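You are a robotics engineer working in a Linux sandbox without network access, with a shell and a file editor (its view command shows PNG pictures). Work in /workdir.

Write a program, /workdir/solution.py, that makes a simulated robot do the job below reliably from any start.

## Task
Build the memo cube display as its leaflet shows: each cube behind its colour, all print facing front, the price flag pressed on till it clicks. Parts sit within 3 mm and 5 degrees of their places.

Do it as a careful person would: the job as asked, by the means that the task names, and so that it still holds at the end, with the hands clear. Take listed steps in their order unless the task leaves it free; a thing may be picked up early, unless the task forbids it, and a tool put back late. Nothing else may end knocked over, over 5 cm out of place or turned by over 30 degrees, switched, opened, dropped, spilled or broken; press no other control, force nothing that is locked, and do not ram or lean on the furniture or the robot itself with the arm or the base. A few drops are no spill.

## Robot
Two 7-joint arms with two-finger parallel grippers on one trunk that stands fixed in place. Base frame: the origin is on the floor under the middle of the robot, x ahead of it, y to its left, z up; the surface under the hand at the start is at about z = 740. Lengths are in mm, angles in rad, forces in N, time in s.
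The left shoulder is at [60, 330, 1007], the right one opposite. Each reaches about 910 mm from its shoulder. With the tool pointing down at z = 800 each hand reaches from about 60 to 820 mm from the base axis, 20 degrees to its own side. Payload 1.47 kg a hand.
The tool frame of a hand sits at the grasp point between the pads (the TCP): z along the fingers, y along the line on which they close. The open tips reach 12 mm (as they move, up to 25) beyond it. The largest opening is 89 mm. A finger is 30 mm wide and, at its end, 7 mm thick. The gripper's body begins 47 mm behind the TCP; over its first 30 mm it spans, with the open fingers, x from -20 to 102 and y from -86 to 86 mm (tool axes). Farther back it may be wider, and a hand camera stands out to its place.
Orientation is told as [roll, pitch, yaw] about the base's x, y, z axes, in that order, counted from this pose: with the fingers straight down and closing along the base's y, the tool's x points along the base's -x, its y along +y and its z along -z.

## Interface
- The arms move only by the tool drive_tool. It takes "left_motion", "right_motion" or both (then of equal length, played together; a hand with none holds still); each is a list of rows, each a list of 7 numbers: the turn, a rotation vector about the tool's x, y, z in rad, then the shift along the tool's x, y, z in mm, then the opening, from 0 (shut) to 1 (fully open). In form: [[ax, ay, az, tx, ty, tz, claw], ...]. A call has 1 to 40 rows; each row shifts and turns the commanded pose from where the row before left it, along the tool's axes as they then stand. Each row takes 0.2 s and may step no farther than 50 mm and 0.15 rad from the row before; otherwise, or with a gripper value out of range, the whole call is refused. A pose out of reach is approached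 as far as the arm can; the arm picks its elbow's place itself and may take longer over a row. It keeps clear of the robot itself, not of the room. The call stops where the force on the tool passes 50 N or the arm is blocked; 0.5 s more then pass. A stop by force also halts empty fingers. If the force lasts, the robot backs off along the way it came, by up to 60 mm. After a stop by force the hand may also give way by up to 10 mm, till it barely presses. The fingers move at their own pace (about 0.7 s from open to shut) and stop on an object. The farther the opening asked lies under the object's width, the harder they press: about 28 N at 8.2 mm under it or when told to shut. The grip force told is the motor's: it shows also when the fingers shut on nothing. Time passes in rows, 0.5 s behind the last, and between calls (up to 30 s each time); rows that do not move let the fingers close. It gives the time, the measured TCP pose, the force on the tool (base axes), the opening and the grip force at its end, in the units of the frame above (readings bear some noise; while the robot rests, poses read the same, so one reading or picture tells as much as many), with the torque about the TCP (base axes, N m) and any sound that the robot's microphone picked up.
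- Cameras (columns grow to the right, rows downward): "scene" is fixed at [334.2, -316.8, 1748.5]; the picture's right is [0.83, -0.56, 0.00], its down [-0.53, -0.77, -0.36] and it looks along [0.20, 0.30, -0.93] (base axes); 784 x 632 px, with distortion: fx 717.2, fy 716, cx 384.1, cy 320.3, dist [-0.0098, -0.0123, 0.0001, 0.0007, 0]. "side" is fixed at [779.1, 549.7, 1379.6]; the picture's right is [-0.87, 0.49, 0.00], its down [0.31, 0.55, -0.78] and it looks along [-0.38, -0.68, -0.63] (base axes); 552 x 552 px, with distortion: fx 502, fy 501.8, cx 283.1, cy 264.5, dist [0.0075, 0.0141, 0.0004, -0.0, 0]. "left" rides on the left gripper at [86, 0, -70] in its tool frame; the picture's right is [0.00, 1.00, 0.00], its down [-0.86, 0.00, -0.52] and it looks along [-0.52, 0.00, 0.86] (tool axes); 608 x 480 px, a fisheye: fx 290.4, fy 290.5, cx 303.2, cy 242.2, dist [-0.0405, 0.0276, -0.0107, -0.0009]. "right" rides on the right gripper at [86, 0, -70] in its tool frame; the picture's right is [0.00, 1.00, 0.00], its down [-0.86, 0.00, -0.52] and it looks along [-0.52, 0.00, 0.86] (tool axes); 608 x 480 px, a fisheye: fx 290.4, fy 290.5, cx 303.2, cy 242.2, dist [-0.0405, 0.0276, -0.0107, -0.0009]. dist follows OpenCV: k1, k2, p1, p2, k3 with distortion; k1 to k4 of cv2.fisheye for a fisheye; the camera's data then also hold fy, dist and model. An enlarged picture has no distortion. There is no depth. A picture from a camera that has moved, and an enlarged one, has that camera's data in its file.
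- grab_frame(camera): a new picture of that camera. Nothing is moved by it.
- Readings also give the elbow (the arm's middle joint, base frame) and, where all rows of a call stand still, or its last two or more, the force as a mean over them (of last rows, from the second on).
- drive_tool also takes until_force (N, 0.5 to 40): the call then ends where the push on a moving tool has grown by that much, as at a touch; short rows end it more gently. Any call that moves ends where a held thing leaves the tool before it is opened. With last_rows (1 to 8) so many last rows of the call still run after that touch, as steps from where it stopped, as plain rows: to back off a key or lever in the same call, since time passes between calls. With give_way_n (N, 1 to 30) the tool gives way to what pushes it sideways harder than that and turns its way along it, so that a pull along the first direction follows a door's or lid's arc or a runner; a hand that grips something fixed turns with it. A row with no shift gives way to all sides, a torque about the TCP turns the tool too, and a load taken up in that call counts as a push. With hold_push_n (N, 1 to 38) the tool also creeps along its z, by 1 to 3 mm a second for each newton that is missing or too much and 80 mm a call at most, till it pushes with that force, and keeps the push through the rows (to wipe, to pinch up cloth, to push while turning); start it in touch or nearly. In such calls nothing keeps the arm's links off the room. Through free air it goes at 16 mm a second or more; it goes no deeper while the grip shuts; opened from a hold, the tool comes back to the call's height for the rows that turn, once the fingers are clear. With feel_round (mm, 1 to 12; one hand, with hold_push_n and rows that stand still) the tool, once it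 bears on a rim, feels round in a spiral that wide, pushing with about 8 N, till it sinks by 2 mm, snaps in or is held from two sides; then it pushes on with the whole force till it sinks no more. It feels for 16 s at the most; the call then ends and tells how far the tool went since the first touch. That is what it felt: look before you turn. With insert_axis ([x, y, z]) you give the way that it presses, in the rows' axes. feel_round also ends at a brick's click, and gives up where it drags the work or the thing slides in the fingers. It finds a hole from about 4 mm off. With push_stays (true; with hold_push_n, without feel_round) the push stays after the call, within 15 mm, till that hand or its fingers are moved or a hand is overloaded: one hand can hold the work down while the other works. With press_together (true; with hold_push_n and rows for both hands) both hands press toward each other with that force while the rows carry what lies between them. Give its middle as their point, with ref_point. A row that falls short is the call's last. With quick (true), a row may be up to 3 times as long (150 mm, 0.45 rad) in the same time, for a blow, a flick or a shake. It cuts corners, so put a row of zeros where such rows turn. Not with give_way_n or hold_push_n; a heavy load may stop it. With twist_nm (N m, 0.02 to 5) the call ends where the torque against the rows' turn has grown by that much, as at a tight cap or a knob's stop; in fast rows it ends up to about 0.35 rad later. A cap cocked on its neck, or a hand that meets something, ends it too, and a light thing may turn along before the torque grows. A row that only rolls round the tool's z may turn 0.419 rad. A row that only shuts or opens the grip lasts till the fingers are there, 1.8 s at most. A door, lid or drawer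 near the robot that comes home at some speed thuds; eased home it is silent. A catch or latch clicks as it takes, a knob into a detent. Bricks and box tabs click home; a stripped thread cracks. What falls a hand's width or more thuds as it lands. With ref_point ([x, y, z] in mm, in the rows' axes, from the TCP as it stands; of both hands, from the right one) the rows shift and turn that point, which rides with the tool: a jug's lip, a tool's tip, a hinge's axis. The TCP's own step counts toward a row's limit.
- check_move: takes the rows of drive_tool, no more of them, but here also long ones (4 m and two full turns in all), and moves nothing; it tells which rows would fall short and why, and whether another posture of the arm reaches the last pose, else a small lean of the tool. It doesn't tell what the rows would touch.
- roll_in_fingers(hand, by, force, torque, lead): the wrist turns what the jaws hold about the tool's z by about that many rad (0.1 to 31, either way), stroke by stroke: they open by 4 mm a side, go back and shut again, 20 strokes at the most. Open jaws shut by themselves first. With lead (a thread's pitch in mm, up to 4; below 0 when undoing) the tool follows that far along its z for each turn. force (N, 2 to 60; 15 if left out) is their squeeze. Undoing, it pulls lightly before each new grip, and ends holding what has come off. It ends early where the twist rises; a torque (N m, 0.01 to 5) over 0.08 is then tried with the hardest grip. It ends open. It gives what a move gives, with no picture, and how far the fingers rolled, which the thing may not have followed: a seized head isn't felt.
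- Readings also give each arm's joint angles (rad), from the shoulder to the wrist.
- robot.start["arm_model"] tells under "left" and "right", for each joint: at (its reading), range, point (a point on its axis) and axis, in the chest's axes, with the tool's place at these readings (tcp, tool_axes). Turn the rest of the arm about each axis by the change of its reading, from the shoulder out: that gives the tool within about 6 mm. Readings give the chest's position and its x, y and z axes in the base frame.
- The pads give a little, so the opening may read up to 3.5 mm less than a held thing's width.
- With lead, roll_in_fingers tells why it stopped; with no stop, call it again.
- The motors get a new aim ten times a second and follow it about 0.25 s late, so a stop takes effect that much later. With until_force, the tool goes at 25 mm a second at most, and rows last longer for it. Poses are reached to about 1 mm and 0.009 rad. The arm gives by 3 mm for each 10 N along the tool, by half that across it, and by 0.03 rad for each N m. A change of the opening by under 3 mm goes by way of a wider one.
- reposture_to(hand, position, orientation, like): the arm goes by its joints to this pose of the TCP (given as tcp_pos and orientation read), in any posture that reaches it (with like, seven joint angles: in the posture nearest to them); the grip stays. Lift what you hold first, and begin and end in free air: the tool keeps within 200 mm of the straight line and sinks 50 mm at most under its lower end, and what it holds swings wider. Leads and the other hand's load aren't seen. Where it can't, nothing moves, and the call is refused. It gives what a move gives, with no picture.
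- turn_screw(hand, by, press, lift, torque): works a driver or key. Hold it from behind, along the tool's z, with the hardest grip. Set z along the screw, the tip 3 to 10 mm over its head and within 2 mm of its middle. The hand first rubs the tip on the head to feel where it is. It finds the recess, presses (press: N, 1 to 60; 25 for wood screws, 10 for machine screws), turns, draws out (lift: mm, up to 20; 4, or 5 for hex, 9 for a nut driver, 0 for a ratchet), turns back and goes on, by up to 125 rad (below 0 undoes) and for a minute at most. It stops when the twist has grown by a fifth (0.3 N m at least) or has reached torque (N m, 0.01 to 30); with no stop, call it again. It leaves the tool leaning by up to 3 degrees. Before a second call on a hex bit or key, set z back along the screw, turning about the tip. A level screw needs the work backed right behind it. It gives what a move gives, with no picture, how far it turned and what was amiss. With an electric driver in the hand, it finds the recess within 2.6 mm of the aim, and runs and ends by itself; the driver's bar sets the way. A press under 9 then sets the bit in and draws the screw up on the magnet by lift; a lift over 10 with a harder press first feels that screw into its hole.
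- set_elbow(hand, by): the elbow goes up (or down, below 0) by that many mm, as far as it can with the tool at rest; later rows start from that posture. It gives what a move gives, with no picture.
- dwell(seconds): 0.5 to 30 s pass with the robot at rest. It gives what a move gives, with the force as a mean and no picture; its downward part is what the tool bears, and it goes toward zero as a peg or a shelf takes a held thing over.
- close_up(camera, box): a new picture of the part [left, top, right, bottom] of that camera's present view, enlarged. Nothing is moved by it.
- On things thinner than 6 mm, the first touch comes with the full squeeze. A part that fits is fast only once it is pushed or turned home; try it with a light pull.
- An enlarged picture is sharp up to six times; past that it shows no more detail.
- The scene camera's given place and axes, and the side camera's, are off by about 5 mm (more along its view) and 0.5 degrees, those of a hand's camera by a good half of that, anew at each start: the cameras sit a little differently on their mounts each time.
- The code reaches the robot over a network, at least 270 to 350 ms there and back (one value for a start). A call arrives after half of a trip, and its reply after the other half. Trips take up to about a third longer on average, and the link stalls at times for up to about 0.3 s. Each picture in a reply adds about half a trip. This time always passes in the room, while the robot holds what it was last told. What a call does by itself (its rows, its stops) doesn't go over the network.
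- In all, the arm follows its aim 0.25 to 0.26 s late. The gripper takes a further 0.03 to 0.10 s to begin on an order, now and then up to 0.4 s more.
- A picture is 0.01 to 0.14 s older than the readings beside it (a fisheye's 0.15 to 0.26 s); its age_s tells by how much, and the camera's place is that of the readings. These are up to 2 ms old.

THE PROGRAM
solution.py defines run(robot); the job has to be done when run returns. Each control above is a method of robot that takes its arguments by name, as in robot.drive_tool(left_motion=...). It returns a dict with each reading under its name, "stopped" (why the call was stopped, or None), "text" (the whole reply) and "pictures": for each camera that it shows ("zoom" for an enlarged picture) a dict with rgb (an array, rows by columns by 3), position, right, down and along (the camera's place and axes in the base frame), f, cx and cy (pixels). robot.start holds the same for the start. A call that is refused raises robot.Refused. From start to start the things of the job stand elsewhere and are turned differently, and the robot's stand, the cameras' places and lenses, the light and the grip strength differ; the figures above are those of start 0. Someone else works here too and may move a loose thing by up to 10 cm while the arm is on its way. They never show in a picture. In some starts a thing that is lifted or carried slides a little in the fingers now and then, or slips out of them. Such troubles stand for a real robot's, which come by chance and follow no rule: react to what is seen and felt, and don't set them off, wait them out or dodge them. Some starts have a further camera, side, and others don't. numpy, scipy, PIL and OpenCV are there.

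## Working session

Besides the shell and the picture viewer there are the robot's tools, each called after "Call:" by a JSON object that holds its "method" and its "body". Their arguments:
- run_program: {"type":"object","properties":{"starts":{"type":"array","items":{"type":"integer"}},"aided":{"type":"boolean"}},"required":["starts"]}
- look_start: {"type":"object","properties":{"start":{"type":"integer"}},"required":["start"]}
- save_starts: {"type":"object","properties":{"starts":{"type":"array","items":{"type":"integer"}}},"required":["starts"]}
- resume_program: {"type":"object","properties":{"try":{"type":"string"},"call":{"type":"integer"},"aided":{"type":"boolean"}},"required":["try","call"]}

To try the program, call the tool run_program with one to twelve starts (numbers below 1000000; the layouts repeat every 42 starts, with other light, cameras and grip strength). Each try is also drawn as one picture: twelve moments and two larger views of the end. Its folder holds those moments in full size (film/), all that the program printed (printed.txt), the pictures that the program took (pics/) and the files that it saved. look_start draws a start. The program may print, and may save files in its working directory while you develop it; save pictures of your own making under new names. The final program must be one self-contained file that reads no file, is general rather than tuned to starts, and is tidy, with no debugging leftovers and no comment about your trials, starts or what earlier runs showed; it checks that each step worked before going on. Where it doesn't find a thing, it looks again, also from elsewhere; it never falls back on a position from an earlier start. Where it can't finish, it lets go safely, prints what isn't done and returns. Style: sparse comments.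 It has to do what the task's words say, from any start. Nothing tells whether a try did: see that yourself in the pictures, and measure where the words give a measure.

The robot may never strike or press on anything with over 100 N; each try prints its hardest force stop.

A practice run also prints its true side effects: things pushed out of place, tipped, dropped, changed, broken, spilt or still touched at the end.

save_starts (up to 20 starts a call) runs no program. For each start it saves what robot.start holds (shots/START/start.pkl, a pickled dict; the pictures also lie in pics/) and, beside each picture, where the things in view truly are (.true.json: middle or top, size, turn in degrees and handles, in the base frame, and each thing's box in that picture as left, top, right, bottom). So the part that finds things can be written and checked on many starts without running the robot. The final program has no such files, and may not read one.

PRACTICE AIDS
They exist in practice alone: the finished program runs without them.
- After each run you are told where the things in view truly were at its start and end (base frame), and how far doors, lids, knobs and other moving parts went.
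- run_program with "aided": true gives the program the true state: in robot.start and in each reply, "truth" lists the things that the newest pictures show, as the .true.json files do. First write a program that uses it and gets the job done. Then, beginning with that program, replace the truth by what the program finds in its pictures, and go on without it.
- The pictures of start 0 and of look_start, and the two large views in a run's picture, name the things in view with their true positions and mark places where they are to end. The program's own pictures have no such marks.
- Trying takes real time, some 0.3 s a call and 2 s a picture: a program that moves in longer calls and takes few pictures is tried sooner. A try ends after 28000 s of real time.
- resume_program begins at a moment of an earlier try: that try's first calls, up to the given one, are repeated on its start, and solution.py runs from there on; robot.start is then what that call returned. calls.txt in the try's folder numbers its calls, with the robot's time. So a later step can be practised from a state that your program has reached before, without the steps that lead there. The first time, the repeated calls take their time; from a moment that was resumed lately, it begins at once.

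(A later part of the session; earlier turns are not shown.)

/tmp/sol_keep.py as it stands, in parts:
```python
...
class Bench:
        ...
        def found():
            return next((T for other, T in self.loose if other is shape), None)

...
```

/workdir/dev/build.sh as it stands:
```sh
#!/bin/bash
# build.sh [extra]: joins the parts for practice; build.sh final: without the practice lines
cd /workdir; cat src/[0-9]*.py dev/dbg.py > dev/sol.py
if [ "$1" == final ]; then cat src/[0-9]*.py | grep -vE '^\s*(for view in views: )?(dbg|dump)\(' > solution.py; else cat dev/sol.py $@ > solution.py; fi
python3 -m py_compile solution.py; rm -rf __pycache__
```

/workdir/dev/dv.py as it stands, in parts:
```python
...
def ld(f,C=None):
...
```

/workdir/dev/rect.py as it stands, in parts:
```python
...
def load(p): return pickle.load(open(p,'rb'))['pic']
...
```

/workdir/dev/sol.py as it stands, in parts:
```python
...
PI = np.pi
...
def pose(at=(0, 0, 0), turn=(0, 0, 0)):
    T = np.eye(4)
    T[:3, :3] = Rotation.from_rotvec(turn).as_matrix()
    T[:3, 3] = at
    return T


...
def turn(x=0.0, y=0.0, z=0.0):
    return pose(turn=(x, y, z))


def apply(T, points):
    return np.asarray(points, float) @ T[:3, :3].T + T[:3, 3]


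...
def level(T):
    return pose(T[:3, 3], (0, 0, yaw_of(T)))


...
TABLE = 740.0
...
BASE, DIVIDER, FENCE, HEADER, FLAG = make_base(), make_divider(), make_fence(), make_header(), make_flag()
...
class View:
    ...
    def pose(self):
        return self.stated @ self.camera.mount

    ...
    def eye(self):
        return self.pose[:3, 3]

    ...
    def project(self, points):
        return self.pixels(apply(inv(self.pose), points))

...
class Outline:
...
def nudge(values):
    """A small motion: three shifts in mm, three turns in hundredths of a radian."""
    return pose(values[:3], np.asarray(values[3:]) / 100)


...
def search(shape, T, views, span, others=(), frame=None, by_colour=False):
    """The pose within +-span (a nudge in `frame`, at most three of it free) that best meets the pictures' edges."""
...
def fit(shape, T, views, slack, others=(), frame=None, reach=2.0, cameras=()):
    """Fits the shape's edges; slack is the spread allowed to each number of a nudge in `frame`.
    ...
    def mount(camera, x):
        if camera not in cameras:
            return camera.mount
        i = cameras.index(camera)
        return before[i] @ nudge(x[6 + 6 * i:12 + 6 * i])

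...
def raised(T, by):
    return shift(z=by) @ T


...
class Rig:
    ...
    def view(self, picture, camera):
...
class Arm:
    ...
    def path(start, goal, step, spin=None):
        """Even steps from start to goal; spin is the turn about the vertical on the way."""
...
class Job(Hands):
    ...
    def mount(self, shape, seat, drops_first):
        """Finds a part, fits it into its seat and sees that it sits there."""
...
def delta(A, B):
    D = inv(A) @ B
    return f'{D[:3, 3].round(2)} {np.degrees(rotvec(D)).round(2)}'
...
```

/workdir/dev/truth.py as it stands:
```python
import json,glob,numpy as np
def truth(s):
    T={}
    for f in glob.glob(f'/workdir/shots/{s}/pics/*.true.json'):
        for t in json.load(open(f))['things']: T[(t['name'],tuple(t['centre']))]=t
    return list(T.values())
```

```bash
cd /workdir && cat dev/dbg.py && cat dev/lg && cat dev/ed.py && cat dev/show.py dev/dv.py && ls runs | tail -30 && dev/build.sh dev/drop.py && wc solution.py
```

```text
# ---- development only
import pickle, time
_n = [0]
_log = []
def dbg(*a, quiet=False):
    line = ' '.join(str(x) for x in a).replace('np.float64', '').replace('np.float32', '')
    if not _log: np.set_printoptions(precision=2, suppress=True, linewidth=200)
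    _log.append(line)
    if LIVE:
        with open('log.txt', 'a') as f: f.write(f'[{_calls[0]}] ' + line + '\n')
    elif not quiet: print(line)
LIVE = False
_calls = [0]
_rig = []
def dump(view, name, shape=None, T=None, known=None, **more):
    if not LIVE: return
    _n[0] += 1
    pickle.dump({'rgb': view.rgb, 'camera': view.camera.name, 'stated': view.stated, 'focal': view.focal, 'centre': view.centre, 'model': view.model,
                 'dist': view.dist, 'mount': view.camera.mount, 'wood': view.camera.wood, 'shape': shape and shape.name, 'T': T, 'known': [(s.name, U) for s, U in known or ()], 'truth': _rig[0].readings.get('truth') if known else None, **more,
                 'blockers': [(s.name, round(2 * abs(s.pieces[0][:, 1]).min()), U, g) for s, U, g in view.blockers]}, open(f'v{_calls[0]:03d}_{_n[0]:03d}_{name}.pkl', 'wb'))
def delta(A, B):
    D = inv(A) @ B
    return f'{D[:3, 3].round(2)} {np.degrees(rotvec(D)).round(2)}'
_NAMES = {'base': 'display base', 'divider': 'divider', 'fence': 'front fence', 'header': 'header board', 'flag': 'price flag'}
def err(rig, shape, T):
    ts = [t for t in rig.readings.get('truth') or () if t['name'] == _NAMES.get(shape.name, 'memo cube')]
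    c = apply(T, shape.middle)
    if not ts: return f'at {c.round().tolist()} {np.degrees(yaw_of(T)):.0f}'
    t = min(ts, key=lambda t: norm(np.array(t['centre']) - c))
    a = np.degrees(wrap(yaw_of(T) - np.radians(t['yaw'] - (90 if shape is DIVIDER else 0))))
    return f"err {(c - t['centre']).round(1).tolist()} {a:.0f} tilt {t['tilt']}"
_call = Rig.call
_spent = {}
def _counted(self, name, **k):
    _calls[0] += 1; _rig[:] = [self]
    t = time.time()
    try:
        return _call(self, name, **k)
    finally:
        n, s = _spent.get(name, (0, 0)); _spent[name] = n + 1, s + time.time() - t
Rig.call = _counted
_run = run
def run(robot):
    global LIVE
    LIVE = True
    try:
        _run(robot)
    finally:
        print('calls', _calls[0], 'cpu', round(time.process_time()), {k: (n, round(t)) for k, (n, t) in _spent.items()})
def tail(rig):
    return ' | '.join(l[:200] for l in rig.readings['text'].split('\n') if not l.startswith(('left', 'right', 'chest', 'time_s', 'truth')))
def sound(rig):
    return ' | '.join(l[:200] for l in rig.readings['text'].split('\n') if l.startswith('heard'))
#!/bin/bash
grep -vE "settle|  at |survey|near |neighbour|elbow" /workdir/runs/$1/log.txt | cut -c1-${2:-210}
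def edit(path, *pairs):
    p='/workdir/src/'+path; s=open(p).read()
    for a,b in zip(pairs[::2],pairs[1::2]):
        assert s.count(a)==1, (s.count(a), a)
        s=s.replace(a,b)
    open(p,'w').write(s)
def swap(path, first, last, new):
    """replaces from `first` up to (not including) `last`"""
    p='/workdir/src/'+path; s=open(p).read()
    assert s.count(first)==1, (s.count(first), first)
    i=s.index(first); j=s.index(last,i+1) if last else len(s)
    open(p,'w').write(s[:i]+new+s[j:])
from dv import *
SH={s.name:s for s in (BASE,DIVIDER,FENCE,HEADER,FLAG,*CUBES.values())}
def one(f,size=480):
    v=ld(f); d=pickle.load(open(f,'rb')); sc=size/max(v.width,v.height)
    gain=110/np.exp(v.camera.wood.mean())
    im=draw(v,[(SH[d['shape']],d['T'])] if d['shape'] else [],gain,sc)
    cv2.putText(im,f.split('/')[-1][:-4],(4,14),0,0.5,(0,0,255),1); return im
if __name__=='__main__':
    fs=sys.argv[2:]; size=int(sys.argv[1]); tile([one(f,size) for f in fs],min(len(fs),max(2,1950//size)))
import pickle,sys,json,glob,time
from sol import *
from truth import truth
np.set_printoptions(precision=2,suppress=True,linewidth=170)
def cams(s):
    d=pickle.load(open(f'/workdir/shots/{s}/start.pkl','rb'))
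    return {k:Camera(k,p) for k,p in d['pictures'].items()}
def tp(s,name):
    return [pose((*t['centre'][:2], t['foot_top_z'][0]), (0, 0, np.radians(t['yaw']))) for t in truth(s) if t['name']==name]
def lv(f,cam): return View(pickle.load(open(f,'rb'))['pic'],cam)
def draw(view,things,gain=1.3,sc=1):
    im=np.clip(view.rgb[:,:,::-1]*gain,0,255).astype(np.uint8)
    im=cv2.resize(im,None,fx=sc,fy=sc,interpolation=cv2.INTER_CUBIC if sc>1 else cv2.INTER_AREA)
    for s,T in things:
        o=Outline(view,s,T,[t for t in things if t[1] is not T])
        for p in o.pixels: cv2.circle(im,tuple(np.round(((p+.5)*sc-.5)*8).astype(int)),6,(0,255,0),-1,cv2.LINE_AA,3)
    return im
def tile(ims,cols,out='out/a.png'):
    H=max(i.shape[0] for i in ims);W=max(i.shape[1] for i in ims)
    ims=[np.pad(i,((0,H-i.shape[0]),(0,W-i.shape[1]),(0,0))) for i in ims]
    while len(ims)%cols: ims.append(np.zeros_like(ims[0]))
    cv2.imwrite(out,np.vstack([np.hstack(ims[i:i+cols]) for i in range(0,len(ims),cols)]))
def ld(f,C=None):
    d=pickle.load(open(f,'rb')); v=View.__new__(View)
    v.__dict__.update({k:d[k] for k in('rgb','stated','focal','centre','model','dist')})
    if C is None:
        v.camera=Camera.__new__(Camera); v.camera.__dict__.update(name=d['camera'],mount=d['mount'],wood=d['wood'])
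    else: v.camera=C[d['camera']]
    v.height,v.width=v.rgb.shape[:2]; v._smooth={}
    v.blockers=[((fingers_shape if n=='fingers' else hand_shape)(w),T,g) for n,w,T,g in d['blockers']]
    return v
017_start22
017_start31
017_start38
017_start5
017_start7
018_start2
019_start10
019_start11
019_start12
019_start14
019_start15
019_start23
019_start24
019_start37
019_start4
019_start40
019_start6
019_start8
020_start15
020_start16
020_start17
020_start18
020_start20
020_start21
020_start24
020_start26
020_start4
020_start40
020_start6
020_start8
 1929 11900 97282 solution.py
```

View /workdir/start0/pics/000_scene.png

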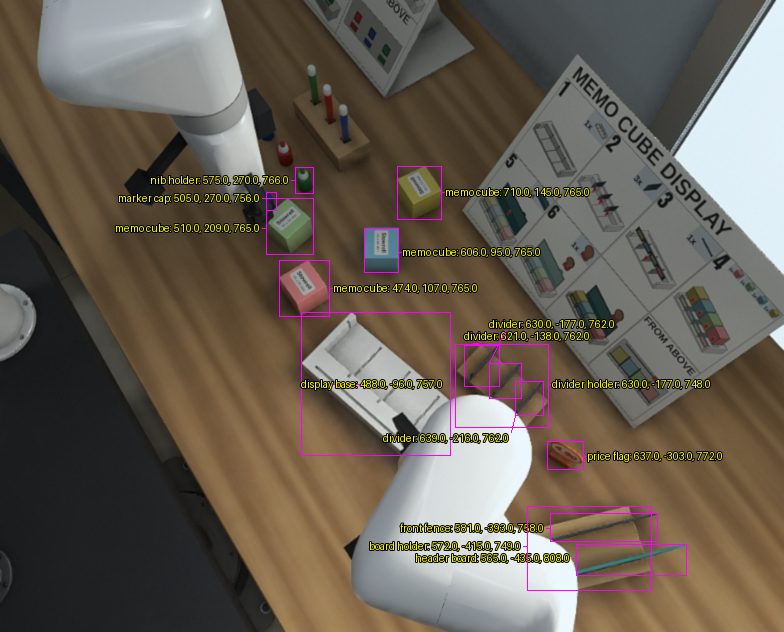

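Call:
{"method": "run_program", "body": {"starts": [27,28,30,32,0,3], "aided": true}}

```text
start 27: the program ran to its end; ended at 1740 s after 834 calls; force stops 0; side effects: none; picture: runs/021_start27/film.png
truly, at the start (base frame, mm): display base middle [443.0, -13.0, 757.0], turned 165.0 degrees; divider middle [644.0, -43.0, 762.0], turned -85.0 degrees; divider middle [647.0, -83.0, 762.0], turned -85.0 degrees; divider middle [650.0, -123.0, 762.0], turned -85.0 degrees; front fence middle [542.0, -339.0, 758.0], turned -158.0 degrees; header board middle [559.0, -381.0, 808.0], turned -158.0 degrees; memo cube middle [678.0, 258.0, 765.0], turned -32.0 degrees; memo cube middle [623.0, 123.0, 765.0], turned -31.0 degrees; memo cube middle [381.0, 178.0, 765.0], turned -125.0 degrees; memo cube middle [482.0, 146.0, 765.0], turned -103.0 degrees; price flag middle [443.0, -149.0, 772.0], turned -67.0 degrees; marker cap middle [505.0, 320.0, 756.0], turned -90.0 degrees; nib holder middle [575.0, 320.0, 766.0], turned -90.0 degrees; ink cartridge middle [665.0, 335.0, 803.0], turned -90.0 degrees; marker cap middle [505.0, 380.0, 756.0], turned -90.0 degrees; nib holder middle [575.0, 380.0, 766.0], turned -90.0 degrees
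truly, at the end (base frame, mm): display base middle [443.0, -13.0, 757.0], turned 165.0 degrees; divider middle [500.0, -17.0, 764.0], turned 165.0 degrees; divider middle [495.0, 67.0, 741.0], turned -84.0 degrees; divider middle [446.0, -2.0, 764.0], turned 165.0 degrees; front fence middle [548.0, -224.0, 741.0], turned 151.0 degrees; header board middle [474.0, -103.0, 765.0], turned 165.0 degrees; memo cube middle [678.0, 258.0, 765.0], turned -32.0 degrees; memo cube middle [475.0, -5.0, 776.0], turned 165.0 degrees; memo cube middle [466.0, 226.0, 765.0], turned -126.0 degrees; memo cube middle [482.0, 146.0, 765.0], turned -103.0 degrees; price flag middle [356.0, 158.0, 747.0], turned -33.0 degrees; marker cap middle [505.0, 440.0, 756.0], turned -90.0 degrees; marker cap middle [505.0, 380.0, 756.0], turned -90.0 degrees; marker block middle [540.0, 600.0, 757.0], turned -90.0 degrees; nib holder middle [575.0, 440.0, 766.0], turned -90.0 degrees; marker cap middle [505.0, 320.0, 756.0], turned -90.0 degrees
SKIPPED divider
SKIPPED fence
SKIPPED header
solution.py:1738: UserWarning: Gimbal lock detected. Setting third angle to zero since it is not possible to uniquely determine all angles.
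  arm = self.hand_over(arm, self.base @ seat)
SKIPPED flag
calls 834 cpu 123 {'drive_tool': (447, 1099), 'set_elbow': (51, 71), 'grab_frame': (126, 220), 'close_up': (207, 332), 'reposture_to': (3, 5)}

start 28: the program ran to its end; ended at 1391 s after 677 calls; force stops 0; side effects: none; picture: runs/021_start28/film.png
truly, at the start (base frame, mm): display base middle [478.0, -38.0, 757.0], turned 102.0 degrees; divider middle [677.0, 9.0, 762.0], turned -101.0 degrees; divider middle [669.0, -30.0, 762.0], turned -101.0 degrees; divider middle [661.0, -69.0, 762.0], turned -101.0 degrees; front fence middle [681.0, -205.0, 758.0], turned 141.0 degrees; header board middle [653.0, -241.0, 808.0], turned 141.0 degrees; memo cube middle [712.0, 197.0, 765.0], turned 28.0 degrees; memo cube middle [670.0, 97.0, 765.0], turned -72.0 degrees; memo cube middle [604.0, 238.0, 765.0], turned -57.0 degrees; memo cube middle [439.0, 150.0, 765.0], turned -72.0 degrees; price flag middle [524.0, -207.0, 772.0], turned -75.0 degrees; board holder middle [666.0, -224.0, 749.0], turned 141.0 degrees; marker cap middle [505.0, 320.0, 756.0], turned -90.0 degrees; nib holder middle [575.0, 320.0, 766.0], turned -90.0 degrees; marker cap middle [505.0, 380.0, 756.0], turned -90.0 degrees; ink cartridge middle [665.0, 335.0, 803.0], turned -90.0 degrees
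truly, at the end (base frame, mm): display base middle [478.0, -38.0, 757.0], turned 102.0 degrees; divider middle [489.0, -36.0, 764.0], turned 102.0 degrees; divider middle [501.0, -90.0, 764.0], turned 102.0 degrees; divider middle [478.0, 19.0, 764.0], turned 102.0 degrees; front fence middle [515.0, -30.0, 763.0], turned 102.0 degrees; header board middle [437.0, -47.0, 813.0], turned 102.0 degrees; memo cube middle [712.0, 197.0, 765.0], turned 28.0 degrees; memo cube middle [493.0, -63.0, 776.0], turned 102.0 degrees; memo cube middle [604.0, 238.0, 765.0], turned -57.0 degrees; memo cube middle [439.0, 150.0, 765.0], turned -72.0 degrees; price flag middle [548.0, -172.0, 747.0], turned -64.0 degrees; marker cap middle [505.0, 440.0, 756.0], turned -90.0 degrees; marker cap middle [505.0, 380.0, 756.0], turned -90.0 degrees; marker block middle [540.0, 600.0, 757.0], turned -90.0 degrees; nib holder middle [575.0, 440.0, 766.0], turned -90.0 degrees; marker cap middle [505.0, 320.0, 756.0], turned -90.0 degrees
solution.py:1738: UserWarning: Gimbal lock detected. Setting third angle to zero since it is not possible to uniquely determine all angles.
  arm = self.hand_over(arm, self.base @ seat)
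SKIPPED flag
calls 677 cpu 75 {'drive_tool': (361, 841), 'set_elbow': (34, 45), 'grab_frame': (98, 171), 'close_up': (180, 289), 'reposture_to': (4, 15)}

start 30: the program ran to its end; ended at 67 s after 27 calls; force stops 0; side effects: none; picture: runs/021_start30/film.png
truly, at the start (base frame, mm): display base middle [528.0, -72.0, 757.0], turned -168.0 degrees; divider middle [711.0, -37.0, 762.0], turned -82.0 degrees; divider middle [716.0, -76.0, 762.0], turned -82.0 degrees; divider middle [722.0, -116.0, 762.0], turned -82.0 degrees; front fence middle [563.0, -301.0, 758.0], turned 158.0 degrees; header board middle [546.0, -343.0, 808.0], turned 158.0 degrees; memo cube middle [726.0, 215.0, 765.0], turned 72.0 degrees; memo cube middle [675.0, 57.0, 765.0], turned -95.0 degrees; memo cube middle [448.0, 151.0, 765.0], turned -54.0 degrees; memo cube middle [608.0, 139.0, 765.0], turned -91.0 degrees; price flag middle [641.0, -227.0, 772.0], turned -2.0 degrees; board holder middle [554.0, -323.0, 749.0], turned 158.0 degrees; marker cap middle [555.0, 320.0, 756.0], turned -90.0 degrees; nib holder middle [625.0, 320.0, 766.0], turned -90.0 degrees; divider holder middle [716.0, -76.0, 748.0], turned -82.0 degrees; marker cap middle [555.0, 380.0, 756.0], turned -90.0 degrees
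truly, at the end (base frame, mm): display base middle [528.0, -72.0, 757.0], turned -168.0 degrees; divider middle [711.0, -37.0, 762.0], turned -82.0 degrees; divider middle [716.0, -76.0, 762.0], turned -82.0 degrees; divider middle [722.0, -116.0, 762.0], turned -82.0 degrees; front fence middle [563.0, -301.0, 758.0], turned 158.0 degrees; header board middle [546.0, -343.0, 808.0], turned 158.0 degrees; memo cube middle [726.0, 215.0, 765.0], turned 72.0 degrees; memo cube middle [675.0, 57.0, 765.0], turned -95.0 degrees; memo cube middle [448.0, 151.0, 765.0], turned -54.0 degrees; memo cube middle [608.0, 139.0, 765.0], turned -91.0 degrees; price flag middle [641.0, -227.0, 772.0], turned -2.0 degrees; divider holder middle [716.0, -76.0, 748.0], turned -82.0 degrees; board holder middle [554.0, -323.0, 749.0], turned 158.0 degrees; display leaflet middle [915.0, -74.0, 873.0], turned -80.0 degrees; nib holder middle [625.0, 320.0, 766.0], turned -90.0 degrees; marker cap middle [555.0, 320.0, 756.0], turned -90.0 degrees
not finished: the base was not found
calls 27 cpu 7 {'drive_tool': (13, 29), 'set_elbow': (2, 3), 'grab_frame': (1, 2), 'close_up': (11, 22)}

start 32: the program ran to its end; ended at 1166 s after 574 calls; force stops 0; side effects: none; picture: runs/021_start32/film.png
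truly, at the start (base frame, mm): display base middle [410.0, -41.0, 757.0], turned -165.0 degrees; divider middle [640.0, 68.0, 762.0], turned -116.0 degrees; divider middle [623.0, 31.0, 762.0], turned -116.0 degrees; divider middle [606.0, -5.0, 762.0], turned -116.0 degrees; front fence middle [576.0, -323.0, 758.0], turned -180.0 degrees; header board middle [576.0, -369.0, 808.0], turned -180.0 degrees; memo cube middle [611.0, 260.0, 765.0], turned -98.0 degrees; memo cube middle [696.0, 167.0, 765.0], turned -19.0 degrees; memo cube middle [381.0, 117.0, 765.0], turned -49.0 degrees; memo cube middle [542.0, 170.0, 765.0], turned -30.0 degrees; price flag middle [575.0, -181.0, 772.0], turned -69.0 degrees; ink cartridge middle [665.0, 335.0, 803.0], turned -90.0 degrees; nib holder middle [575.0, 320.0, 766.0], turned -90.0 degrees; marker cap middle [505.0, 320.0, 756.0], turned -90.0 degrees; ink cartridge middle [665.0, 380.0, 803.0], turned -90.0 degrees; nib holder middle [575.0, 380.0, 766.0], turned -90.0 degrees
truly, at the end (base frame, mm): display base middle [410.0, -41.0, 757.0], turned -165.0 degrees; divider middle [354.0, -44.0, 764.0], turned -165.0 degrees; divider middle [407.0, -30.0, 764.0], turned -165.0 degrees; divider middle [461.0, -15.0, 764.0], turned -165.0 degrees; front fence middle [401.0, -4.0, 763.0], turned -165.0 degrees; header board middle [420.0, -80.0, 813.0], turned -165.0 degrees; memo cube middle [611.0, 260.0, 765.0], turned -98.0 degrees; memo cube middle [435.0, -24.0, 776.0], turned -165.0 degrees; memo cube middle [381.0, 117.0, 765.0], turned -49.0 degrees; memo cube middle [542.0, 170.0, 765.0], turned -30.0 degrees; price flag middle [482.0, -102.0, 772.0], turned 36.0 degrees; marker cap middle [505.0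, 440.0, 756.0], turned -90.0 degrees; marker cap middle [505.0, 380.0, 756.0], turned -90.0 degrees; marker block middle [540.0, 600.0, 757.0], turned -90.0 degrees; nib holder middle [575.0, 440.0, 766.0], turned -90.0 degrees; marker cap middle [505.0, 320.0, 756.0], turned -90.0 degrees
solution.py:1738: UserWarning: Gimbal lock detected. Setting third angle to zero since it is not possible to uniquely determine all angles.
  arm = self.hand_over(arm, self.base @ seat)
SKIPPED flag
calls 574 cpu 59 {'set_elbow': (32, 44), 'drive_tool': (343, 725), 'grab_frame': (60, 112), 'close_up': (132, 219), 'reposture_to': (7, 19)}

start 0: the program ran to its end; ended at 2441 s after 1260 calls; force stops 0; side effects: none; picture: runs/021_start0/film.png
truly, at the start (base frame, mm): display base middle [488.0, -96.0, 757.0], turned 104.0 degrees; divider middle [621.0, -138.0, 762.0], turned -77.0 degrees; divider middle [630.0, -177.0, 762.0], turned -77.0 degrees; divider middle [639.0, -216.0, 762.0], turned -77.0 degrees; front fence middle [581.0, -393.0, 758.0], turned 159.0 degrees; header board middle [565.0, -435.0, 808.0], turned 159.0 degrees; memo cube middle [710.0, 145.0, 765.0], turned 85.0 degrees; memo cube middle [606.0, 95.0, 765.0], turned -124.0 degrees; memo cube middle [510.0, 209.0, 765.0], turned 12.0 degrees; memo cube middle [474.0, 107.0, 765.0], turned -90.0 degrees; price flag middle [637.0, -303.0, 772.0], turned -69.0 degrees; marker cap middle [505.0, 270.0, 756.0], turned -90.0 degrees; board holder middle [572.0, -415.0, 749.0], turned 159.0 degrees; nib holder middle [575.0, 270.0, 766.0], turned -90.0 degrees; divider holder middle [630.0, -177.0, 748.0], turned -77.0 degrees; marker cap middle [505.0, 330.0, 756.0],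 turned -90.0 degrees
truly, at the end (base frame, mm): display base middle [480.0, -108.0, 757.0], turned 99.0 degrees; divider middle [482.0, -51.0, 764.0], turned 100.0 degrees; divider middle [515.0, -161.0, 752.0], turned -42.0 degrees; divider middle [491.0, -106.0, 765.0], turned 100.0 degrees; front fence middle [518.0, -102.0, 765.0], turned 99.0 degrees; header board middle [507.0, -260.0, 768.0], turned 148.0 degrees; memo cube middle [710.0, 145.0, 765.0], turned 85.0 degrees; memo cube middle [494.0, -133.0, 778.0], turned 99.0 degrees; memo cube middle [510.0, 209.0, 765.0], turned 12.0 degrees; memo cube middle [474.0, 107.0, 765.0], turned -90.0 degrees; price flag middle [597.0, -336.0, 751.0], turned -45.0 degrees; marker block middle [540.0, 550.0, 757.0], turned -90.0 degrees; marker cap middle [505.0, 390.0, 756.0], turned -90.0 degrees; marker cap middle [505.0, 330.0, 756.0], turned -90.0 degrees; board holder middle [572.0, -416.0, 749.0], turned 159.0 degrees; nib holder middle [575.0, 390.0, 766.0], turned -90.0 degrees
the divider did not go in
the divider did not go in
the divider did not go in
the divider did not go in
the divider did not go in
the divider did not go in
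the divider did not go in
the divider did not go in
the divider did not go in
the divider did not go in
the divider did not go in
the divider did not go in
solution.py:1738: UserWarning: Gimbal lock detected. Setting third angle to zero since it is not possible to uniquely determine all angles.
  arm = self.hand_over(arm, self.base @ seat)
the divider did not go in
the divider did not go in
the divider did not go in
the divider did not go in
the divider did not go in
the divider did not go in
SKIPPED divider
the fence rests on a wall
SKIPPED header
SKIPPED flag
calls 1260 cpu 92 {'drive_tool': (940, 1916), 'set_elbow': (29, 38), 'grab_frame': (77, 127), 'close_up': (210, 329), 'reposture_to': (4, 14)}

start 3: the program ran to its end; ended at 1389 s after 670 calls; force stops 0; side effects: none; picture: runs/021_start3/film.png
truly, at the start (base frame, mm): display base middle [476.0, -144.0, 757.0], turned -6.0 degrees; divider middle [554.0, 54.0, 762.0], turned -89.0 degrees; divider middle [555.0, 14.0, 762.0], turned -89.0 degrees; divider middle [555.0, -26.0, 762.0], turned -89.0 degrees; front fence middle [518.0, -378.0, 758.0], turned -146.0 degrees; header board middle [543.0, -416.0, 808.0], turned -146.0 degrees; memo cube middle [610.0, 176.0, 765.0], turned -99.0 degrees; memo cube middle [640.0, 26.0, 765.0], turned -80.0 degrees; memo cube middle [460.0, 162.0, 765.0], turned -87.0 degrees; memo cube middle [379.0, 47.0, 765.0], turned -118.0 degrees; price flag middle [467.0, -257.0, 772.0], turned -113.0 degrees; board holder middle [531.0, -398.0, 749.0], turned -146.0 degrees; divider holder middle [554.0, 14.0, 748.0], turned -89.0 degrees; marker cap middle [505.0, 270.0, 756.0], turned -90.0 degrees; nib holder middle [575.0, 270.0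, 766.0], turned -90.0 degrees; marker cap middle [505.0, 330.0, 756.0], turned -90.0 degrees
truly, at the end (base frame, mm): display base middle [476.0, -144.0, 757.0], turned -6.0 degrees; divider middle [420.0, -149.0, 764.0], turned -6.0 degrees; divider middle [523.0, -80.0, 775.0], turned 111.0 degrees; divider middle [474.0, -155.0, 764.0], turned -6.0 degrees; front fence middle [559.0, -298.0, 741.0], turned -179.0 degrees; header board middle [480.0, -102.0, 813.0], turned -6.0 degrees; memo cube middle [610.0, 176.0, 765.0], turned -99.0 degrees; memo cube middle [500.0, 13.0, 773.0], turned -81.0 degrees; memo cube middle [460.0, 162.0, 765.0], turned -87.0 degrees; memo cube middle [379.0, 47.0, 765.0], turned -118.0 degrees; price flag middle [328.0, 164.0, 747.0], turned -170.0 degrees; marker block middle [540.0, 550.0, 757.0], turned -90.0 degrees; marker cap middle [505.0, 390.0, 756.0], turned -90.0 degrees; board holder middle [532.0, -400.0, 749.0], turned -145.0 degrees; marker cap middle [505.0, 330.0, 756.0], turned -90.0 degrees; nib holder middle [575.0, 390.0, 766.0], turned -90.0 degrees
SKIPPED divider
SKIPPED fence
solution.py:1551: UserWarning: Gimbal lock detected. Setting third angle to zero since it is not possible to uniquely determine all angles.
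  arm = self.hand_over(arm, None)
SKIPPED blue cube
solution.py:1738: UserWarning: Gimbal lock detected. Setting third angle to zero since it is not possible to uniquely determine all angles.
  arm = self.hand_over(arm, self.base @ seat)
SKIPPED flag
calls 670 cpu 95 {'drive_tool': (367, 819), 'set_elbow': (45, 51), 'grab_frame': (106, 175), 'close_up': (148, 232), 'reposture_to': (4, 2)}
```

```bash
cd /workdir && cat runs/021_start30/log.txt | cut -c1-220; ls runs/021_start30; python3 dev/show.py 400 runs/021_start30/v*.pkl
```

```text
[1]   at l [ 300.  520. 1080.] -2.6 [ 0.272 -0.789 -0.607  2.224 -0.415  1.604 -2.136]
[2]   elbow -134 [-1.56 -0.27  1.48  1.93  0.28  1.25  2.96]
[3]   at r [ 300. -520. 1080.] -2.65 [-0.39 -0.6  -0.2   2.24 -0.11  1.49 -2.49]
[5] spot base 0.97 err [0.7, -6.3, 3.5] 0 tilt 0
[6]   at r [453. -63. 933.] -2.29 [ 0.15  0.02  0.47  2.13 -0.08  0.94 -2.27]
[8]   at r [ 446. -116.  950.] -1.59 [ 0.01 -0.07  0.32  2.2   0.45  1.07 -1.84]
[10]   at r [599. -52. 950.] -1.79 [ 0.06  0.5   0.37  1.5   0.21  1.18 -1.63]
[12]   at r [559. -50. 945.] -0.33 [ 0.28  0.28  0.24  1.79 -0.05  0.96 -0.19]
[14]   at r [ 582. -105.  940.] 0.88 [ 0.33  0.34  0.09  1.68 -0.06  1.11  0.91]
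[15] cal right [528.  -69.8 739.7] [  -0.1     0.27 -167.66] 0.97 [-0.9  3.3  0.9]
[16]   at r [ 300. -520. 1080.] -2.59 [ 0.32 -0.81 -0.64  2.21 -0.44  1.62 -2.12]
[17]   elbow -161 [-0.46 -0.6  -0.15  2.25 -0.08  1.49 -2.52]
[18]   at l [450. -71. 932.] -2.32 [ 0.2   0.36  0.7   1.78 -0.33  1.05 -2.12]
[20]   at l [ 584. -108.  948.] -1.5 [ 0.3   0.87  0.54  0.96 -0.04  1.35 -1.48]
[22]   at l [456. -18. 948.] -1.59 [-0.05  0.25  0.69  1.89  0.25  1.05 -1.66]
[24]   at l [ 552. -105.  944.] -0.39 [ 0.47  0.6   0.35  1.34 -0.19  1.12 -0.13]
[26]   at l [585. -56. 939.] 0.93 [ 0.56  0.67  0.12  1.19 -0.1   1.28  0.93]
[27] cal left [526.6 -69.7 742.1] [  -0.16    0.01 -167.71] 0.64 [-1.9  2.7 -8.2]
calls.txt
film
film.png
log.txt
pics
printed.txt
solution.py
v015_001_calright.pkl
v015_002_calright.pkl
v015_003_calright.pkl
v015_004_calright.pkl
v015_005_calright.pkl
v027_006_calleft.pkl
v027_007_calleft.pkl
v027_008_calleft.pkl
v027_009_calleft.pkl
v027_010_calleft.pkl
```

View /workdir/out/a.png

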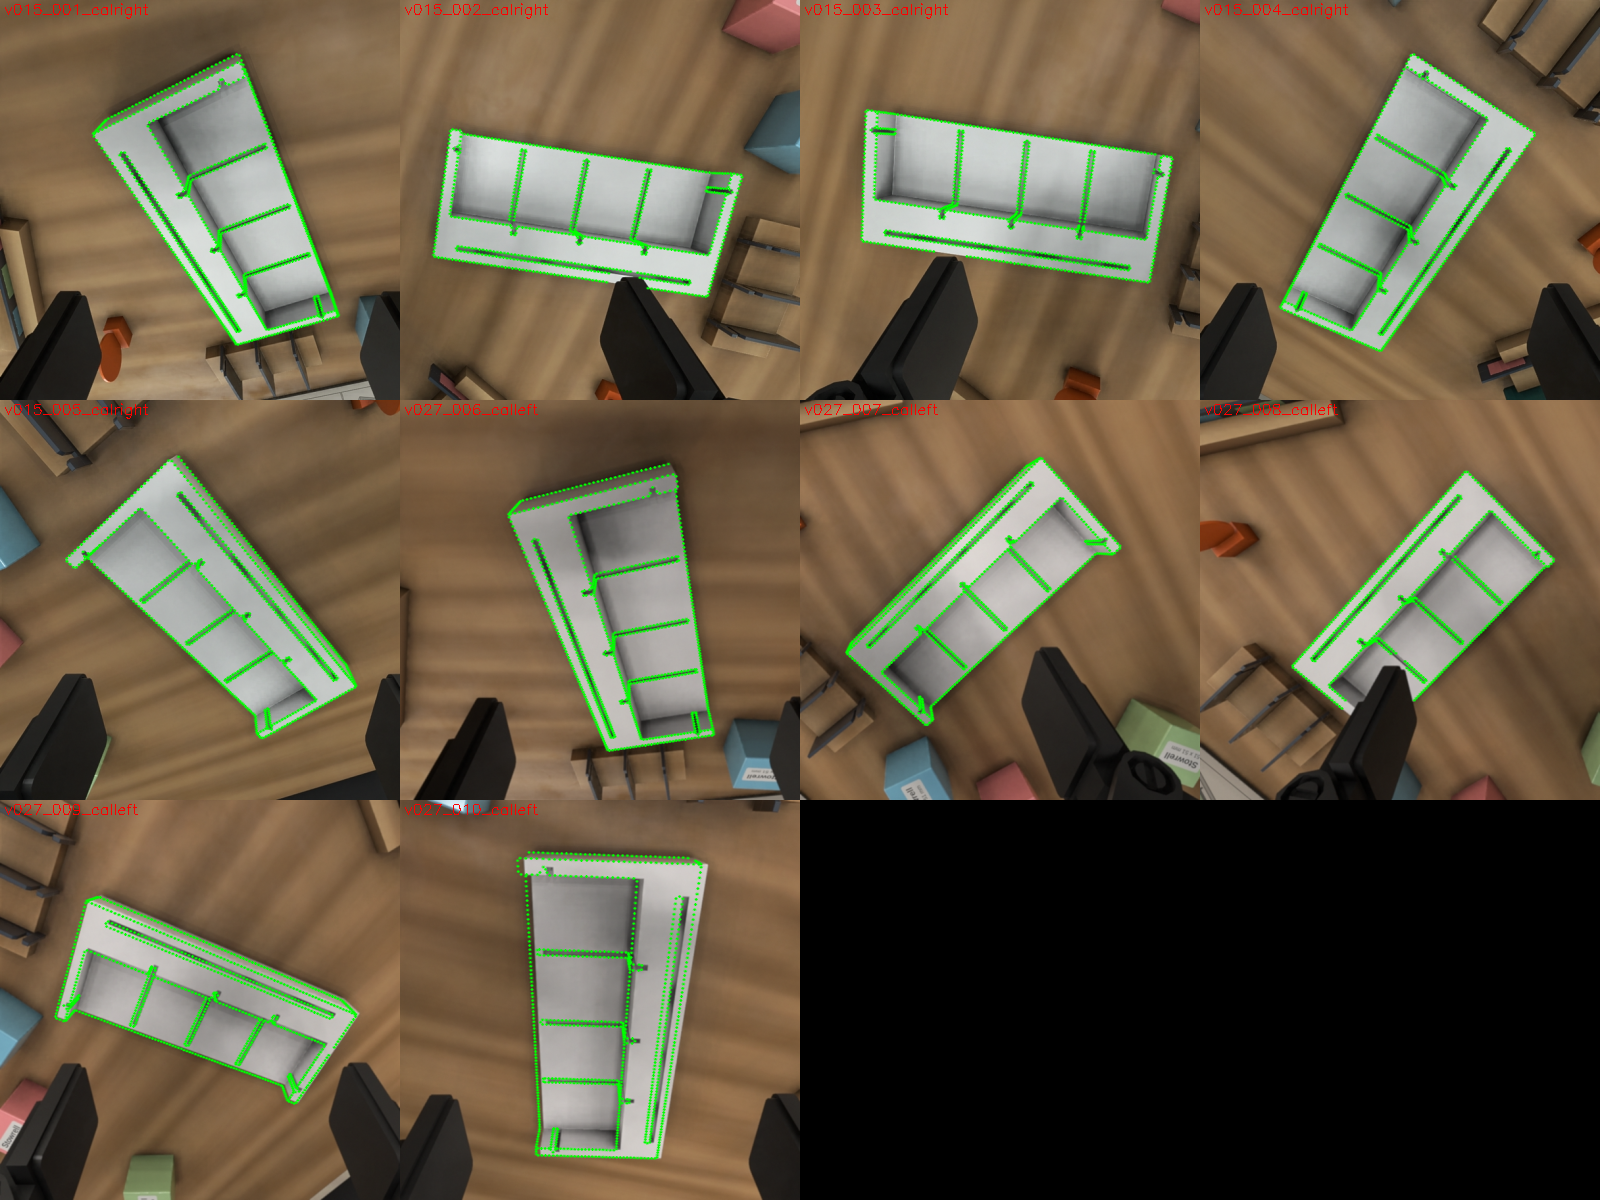

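```bash
cd /workdir/dev && cat > t11.py <<'EOF'
from dv import *
from scipy.optimize import least_squares
def agree(views, poses):
    camera = views[0].camera
    seen = [view.project(apply(T, BASE.corners)) for view, T in zip(views, poses)]
    def misses(x):
        camera.mount = nudge(x[6:])
        return np.concatenate([((view.project(apply(poses[0] @ nudge(x[:6]), BASE.corners)) - pixels) / 10).ravel() for view, pixels in zip(views, seen)] + [x[6:] / (4, 4, 4, 0.8, 0.8, 0.8)])
    x = least_squares(misses, np.zeros(12), loss='soft_l1', f_scale=0.2).x
    misses(x)
    return poses[0] @ nudge(x[:6])
import os
for run in sorted(glob.glob('/workdir/runs/02[01]_*')):
  for side in ('left','right'):
    fs=sorted(glob.glob(f'{run}/v*cal{side}.pkl'))[:5]
    if not fs: continue
    d=pickle.load(open(fs[0],'rb')); cam=ld(fs[0]).camera; old=cam.mount; cam.mount=np.eye(4)
    views=[ld(f,{side:cam}) for f in fs]
    t=time.time()
    T=d['T']@pose((6,-5,0),(0,0,0.02)); T=level(raised(T,TABLE-T[2,3]))
    poses=[];sup=[]
    for v in views:
        tries = [search(BASE, T @ turn(z=yaw), [v], (25, 25, 0, 0, 0, 5)) for yaw in ((0, PI) if not poses else (0,))]
        U,s = max((fit(BASE, U, [v], (9, 9, 5, 1, 1, 5), reach=4) for U in tries), key=lambda found: found[1])
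        poses.append(U); sup.append(s); T=poses[0]
    T=agree(views,poses)
    for reach in (3,1.5):
        T, support = fit(BASE, T, views, (20, 20, 5, 1, 1, 10), reach=reach, cameras=[cam])
    print(os.path.basename(run),side,np.round(sup,2),round(support,2),delta(d['T'],T),cam.mount[:3,3].round(1),old[:3,3].round(1),round(time.time()-t,1),flush=True)
EOF
python3 t11.py
```

```text
020_start15 left [0.96 0.9  0.86 0.95 0.83] 0.9 [-0. -0.  0.] [-0.  0.  0.] [ 0.4 -1.9 -1. ] [ 0.4 -1.9 -1. ] 1.4
020_start15 right [0.97 0.86 0.88 0.88 0.89] 0.89 [0. 0. 0.] [0. 0. 0.] [-1.3 -0.7  0.1] [-1.3 -0.7  0.1] 1.2
020_start16 left [0.98 0.97 0.95 0.95 0.96] 0.96 [ 0.  0. -0.] [ 0. -0.  0.] [-1.9  0.6 -1.6] [-1.9  0.6 -1.6] 1.5
020_start16 right [0.97 0.95 0.85 0.86 0.99] 0.89 [ 0. -0.  0.] [-0. -0. -0.] [2.7 2.  3. ] [2.7 2.  3. ] 1.2
020_start17 left [0.94 0.97 0.85 0.96 0.96] 0.89 [0. 0. 0.] [-0.  0. -0.] [ 2.5 -1.1  0.1] [ 2.5 -1.1  0.1] 1.5
020_start17 right [0.95 0.86 0.92 0.96 0.98] 0.93 [ 0.  0. -0.] [ 0. -0. -0.] [1.6 1.2 1.1] [1.6 1.2 1.1] 1.4
020_start18 left [0.98 0.97 0.95 0.94 0.95] 0.92 [ 0.  0. -0.] [-0. -0. -0.] [2.1 1.8 4.1] [2.  1.8 4.1] 1.4
020_start18 right [0.96 0.88 0.96 0.96 0.98] 0.94 [-0.  0.  0.] [ 0.  0. -0.] [ 0.1  1.7 -7.4] [ 0.1  1.7 -7.4] 1.5
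020_start20 left [0.95 0.94 0.95 0.91 0.86] 0.9 [ 0. -0.  0.] [ 0. -0. -0.] [ 2.9 -1.7 -4.7] [ 2.9 -1.7 -4.7] 1.3
020_start20 right [0.98 0.93 0.84 0.84 0.96] 0.91 [-0. -0. -0.] [-0.  0. -0.] [-0.7  2.6  3.8] [-0.7  2.6  3.8] 1.1
020_start21 left [0.97 0.95 0.94 0.94 0.95] 0.94 [ 0. -0. -0.] [-0. -0.  0.] [-1.1  0.3  5.6] [-1.1  0.3  5.6] 1.2
020_start21 right [0.92 0.95 0.84 0.83 0.98] 0.86 [-0.   -0.01 -0.01] [-0.01  0.    0.  ] [-1.4  1.4  0.6] [-1.3  1.4  0.6] 1.1
020_start24 left [0.84 0.94 0.94 0.85 0.84] 0.86 [ 0. -0.  0.] [-0. -0.  0.] [-0.2 -0.8 -4.9] [-0.2 -0.9 -4.9] 1.1
020_start24 right [0.88 0.96 0.87 0.86 0.93] 0.88 [-0.  0.  0.] [ 0.  0. -0.] [ 0.3  1.8 -2.4] [ 0.3  1.8 -2.4] 1.1
020_start26 left [0.93 0.97 0.94 0.97 0.97] 0.92 [-0.  0.  0.] [0. 0. 0.] [ 1.6  0.9 -1.2] [ 1.6  0.8 -1.2] 1.1
020_start26 right [0.95 0.95 0.85 0.86 0.94] 0.91 [0. 0. 0.] [ 0. -0.  0.] [-1.4  1.5 -1.4] [-1.4  1.5 -1.4] 1.1
020_start4 left [0.93 0.94 0.95 0.91 0.85] 0.91 [ 0.  0. -0.] [-0. -0.  0.] [-1.2 -3.1 -3.6] [-1.2 -3.1 -3.6] 1.2
020_start4 right [0.97 0.93 0.85 0.83 0.96] 0.83 [-0.01  0.01 -0.  ] [0.01 0.01 0.  ] [ 2.   0.4 -1.4] [ 2.   0.4 -1.4] 1.1
020_start40 left [0.9  0.81 0.85 0.79 0.84] 0.84 [ 0. -0. -0.] [ 0. -0. -0.] [-1.4 -0.8 -1.7] [-1.4 -0.8 -1.7] 1.1
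020_start40 right [0.88 0.84 0.88 0.85 0.86] 0.86 [-0. -0.  0.] [-0. -0.  0.] [ 0.5 -0.2 -3.8] [ 0.5 -0.2 -3.8] 1.1
020_start6 left [0.95 0.89 0.86 0.93 0.95] 0.92 [-0.  0.  0.] [ 0. -0.  0.] [ 0.9 -1.7 -4.8] [ 0.9 -1.7 -4.8] 1.1
020_start6 right [0.97 0.86 0.97 0.96 0.97] 0.94 [-0. -0.  0.] [-0. -0. -0.] [2.1 1.3 1.7] [2.1 1.3 1.7] 1.1
020_start8 left [0.9  0.85 0.85 0.94 0.91] 0.89 [ 0. -0. -0.] [-0.  0. -0.] [-0.5  0.5 -1.9] [-0.5  0.5 -1.9] 1.1
020_start8 right [0.96 0.87 0.94 0.88 0.94] 0.91 [ 0. -0. -0.] [-0. -0. -0.] [ 0.5 -0.8 -0.3] [ 0.5 -0.8 -0.3] 1.1
021_start0 left [0.96 0.87 0.94 0.88 0.95] 0.87 [-0. -0.  0.] [ 0.  0. -0.] [ 1.5  2.9 -1.2] [ 1.5  2.8 -1.2] 1.1
021_start0 right [0.96 0.93 0.94 0.92 0.96] 0.93 [ 0. -0. -0.] [-0.  0.  0.] [ 0.2 -0.7  0.9] [ 0.2 -0.7  0.9] 1.2
021_start27 left [0.95 0.98 0.96 0.96 0.97] 0.88 [-0.01 -0.01  0.04] [-0.02 -0.02  0.  ] [ 0.5 -2.1 -1.7] [ 0.5 -1.9 -1.6] 1.2
021_start27 right [0.97 0.98 0.85 0.87 0.94] 0.82 [ 0.    0.   -0.01] [ 0.  0. -0.] [ 2.5 -6.4 -1.1] [ 2.5 -6.4 -1.1] 1.1
021_start28 left [0.97 0.91 0.93 0.88 0.98] 0.92 [-0. -0. -0.] [-0. -0.  0.] [0.8 0.4 1.3] [0.8 0.4 1.3] 1.0
021_start28 right [0.96 0.95 0.94 0.81 0.98] 0.93 [-0. -0.  0.] [-0. -0.  0.] [-0.8  0.1 -6.8] [-0.8  0.1 -6.8] 1.1
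021_start3 left [0.89 0.92 0.95 0.84 0.95] 0.9 [-0.  0.  0.] [0. 0. 0.] [-1.  -0.2  0.7] [-1.  -0.2  0.7] 1.2
021_start3 right [0.98 0.96 0.86 0.85 0.97] 0.91 [0. 0. 0.] [ 0. -0.  0.] [-0.3 -0.4  0.3] [-0.3 -0.4  0.3] 1.1
021_start30 left [0.53 0.95 0.91 0.94 0.93] 0.93 [-0.09  1.85 -3.61] [-0.23  0.04  0.04] [-4.5  0.6 -4.9] [-1.9  2.7 -8.2] 1.1
021_start30 right [0.94 0.94 0.98 0.97 0.99] 0.97 [-0. -0. -0.] [-0.  0.  0.] [-0.9  3.3  0.9] [-0.9  3.3  0.9] 1.0
021_start32 left [0.92 0.97 0.95 0.97 0.98] 0.95 [ 0. -0. -0.] [-0. -0. -0.] [ 0.4 -0.5  2.7] [ 0.4 -0.4  2.7] 1.0
021_start32 right [0.95 0.95 0.86 0.87 0.93] 0.91 [-0. -0. -0.] [-0. -0. -0.] [ 2.7 -1.9 -2.1] [ 2.7 -1.9 -2.1] 1.0
```

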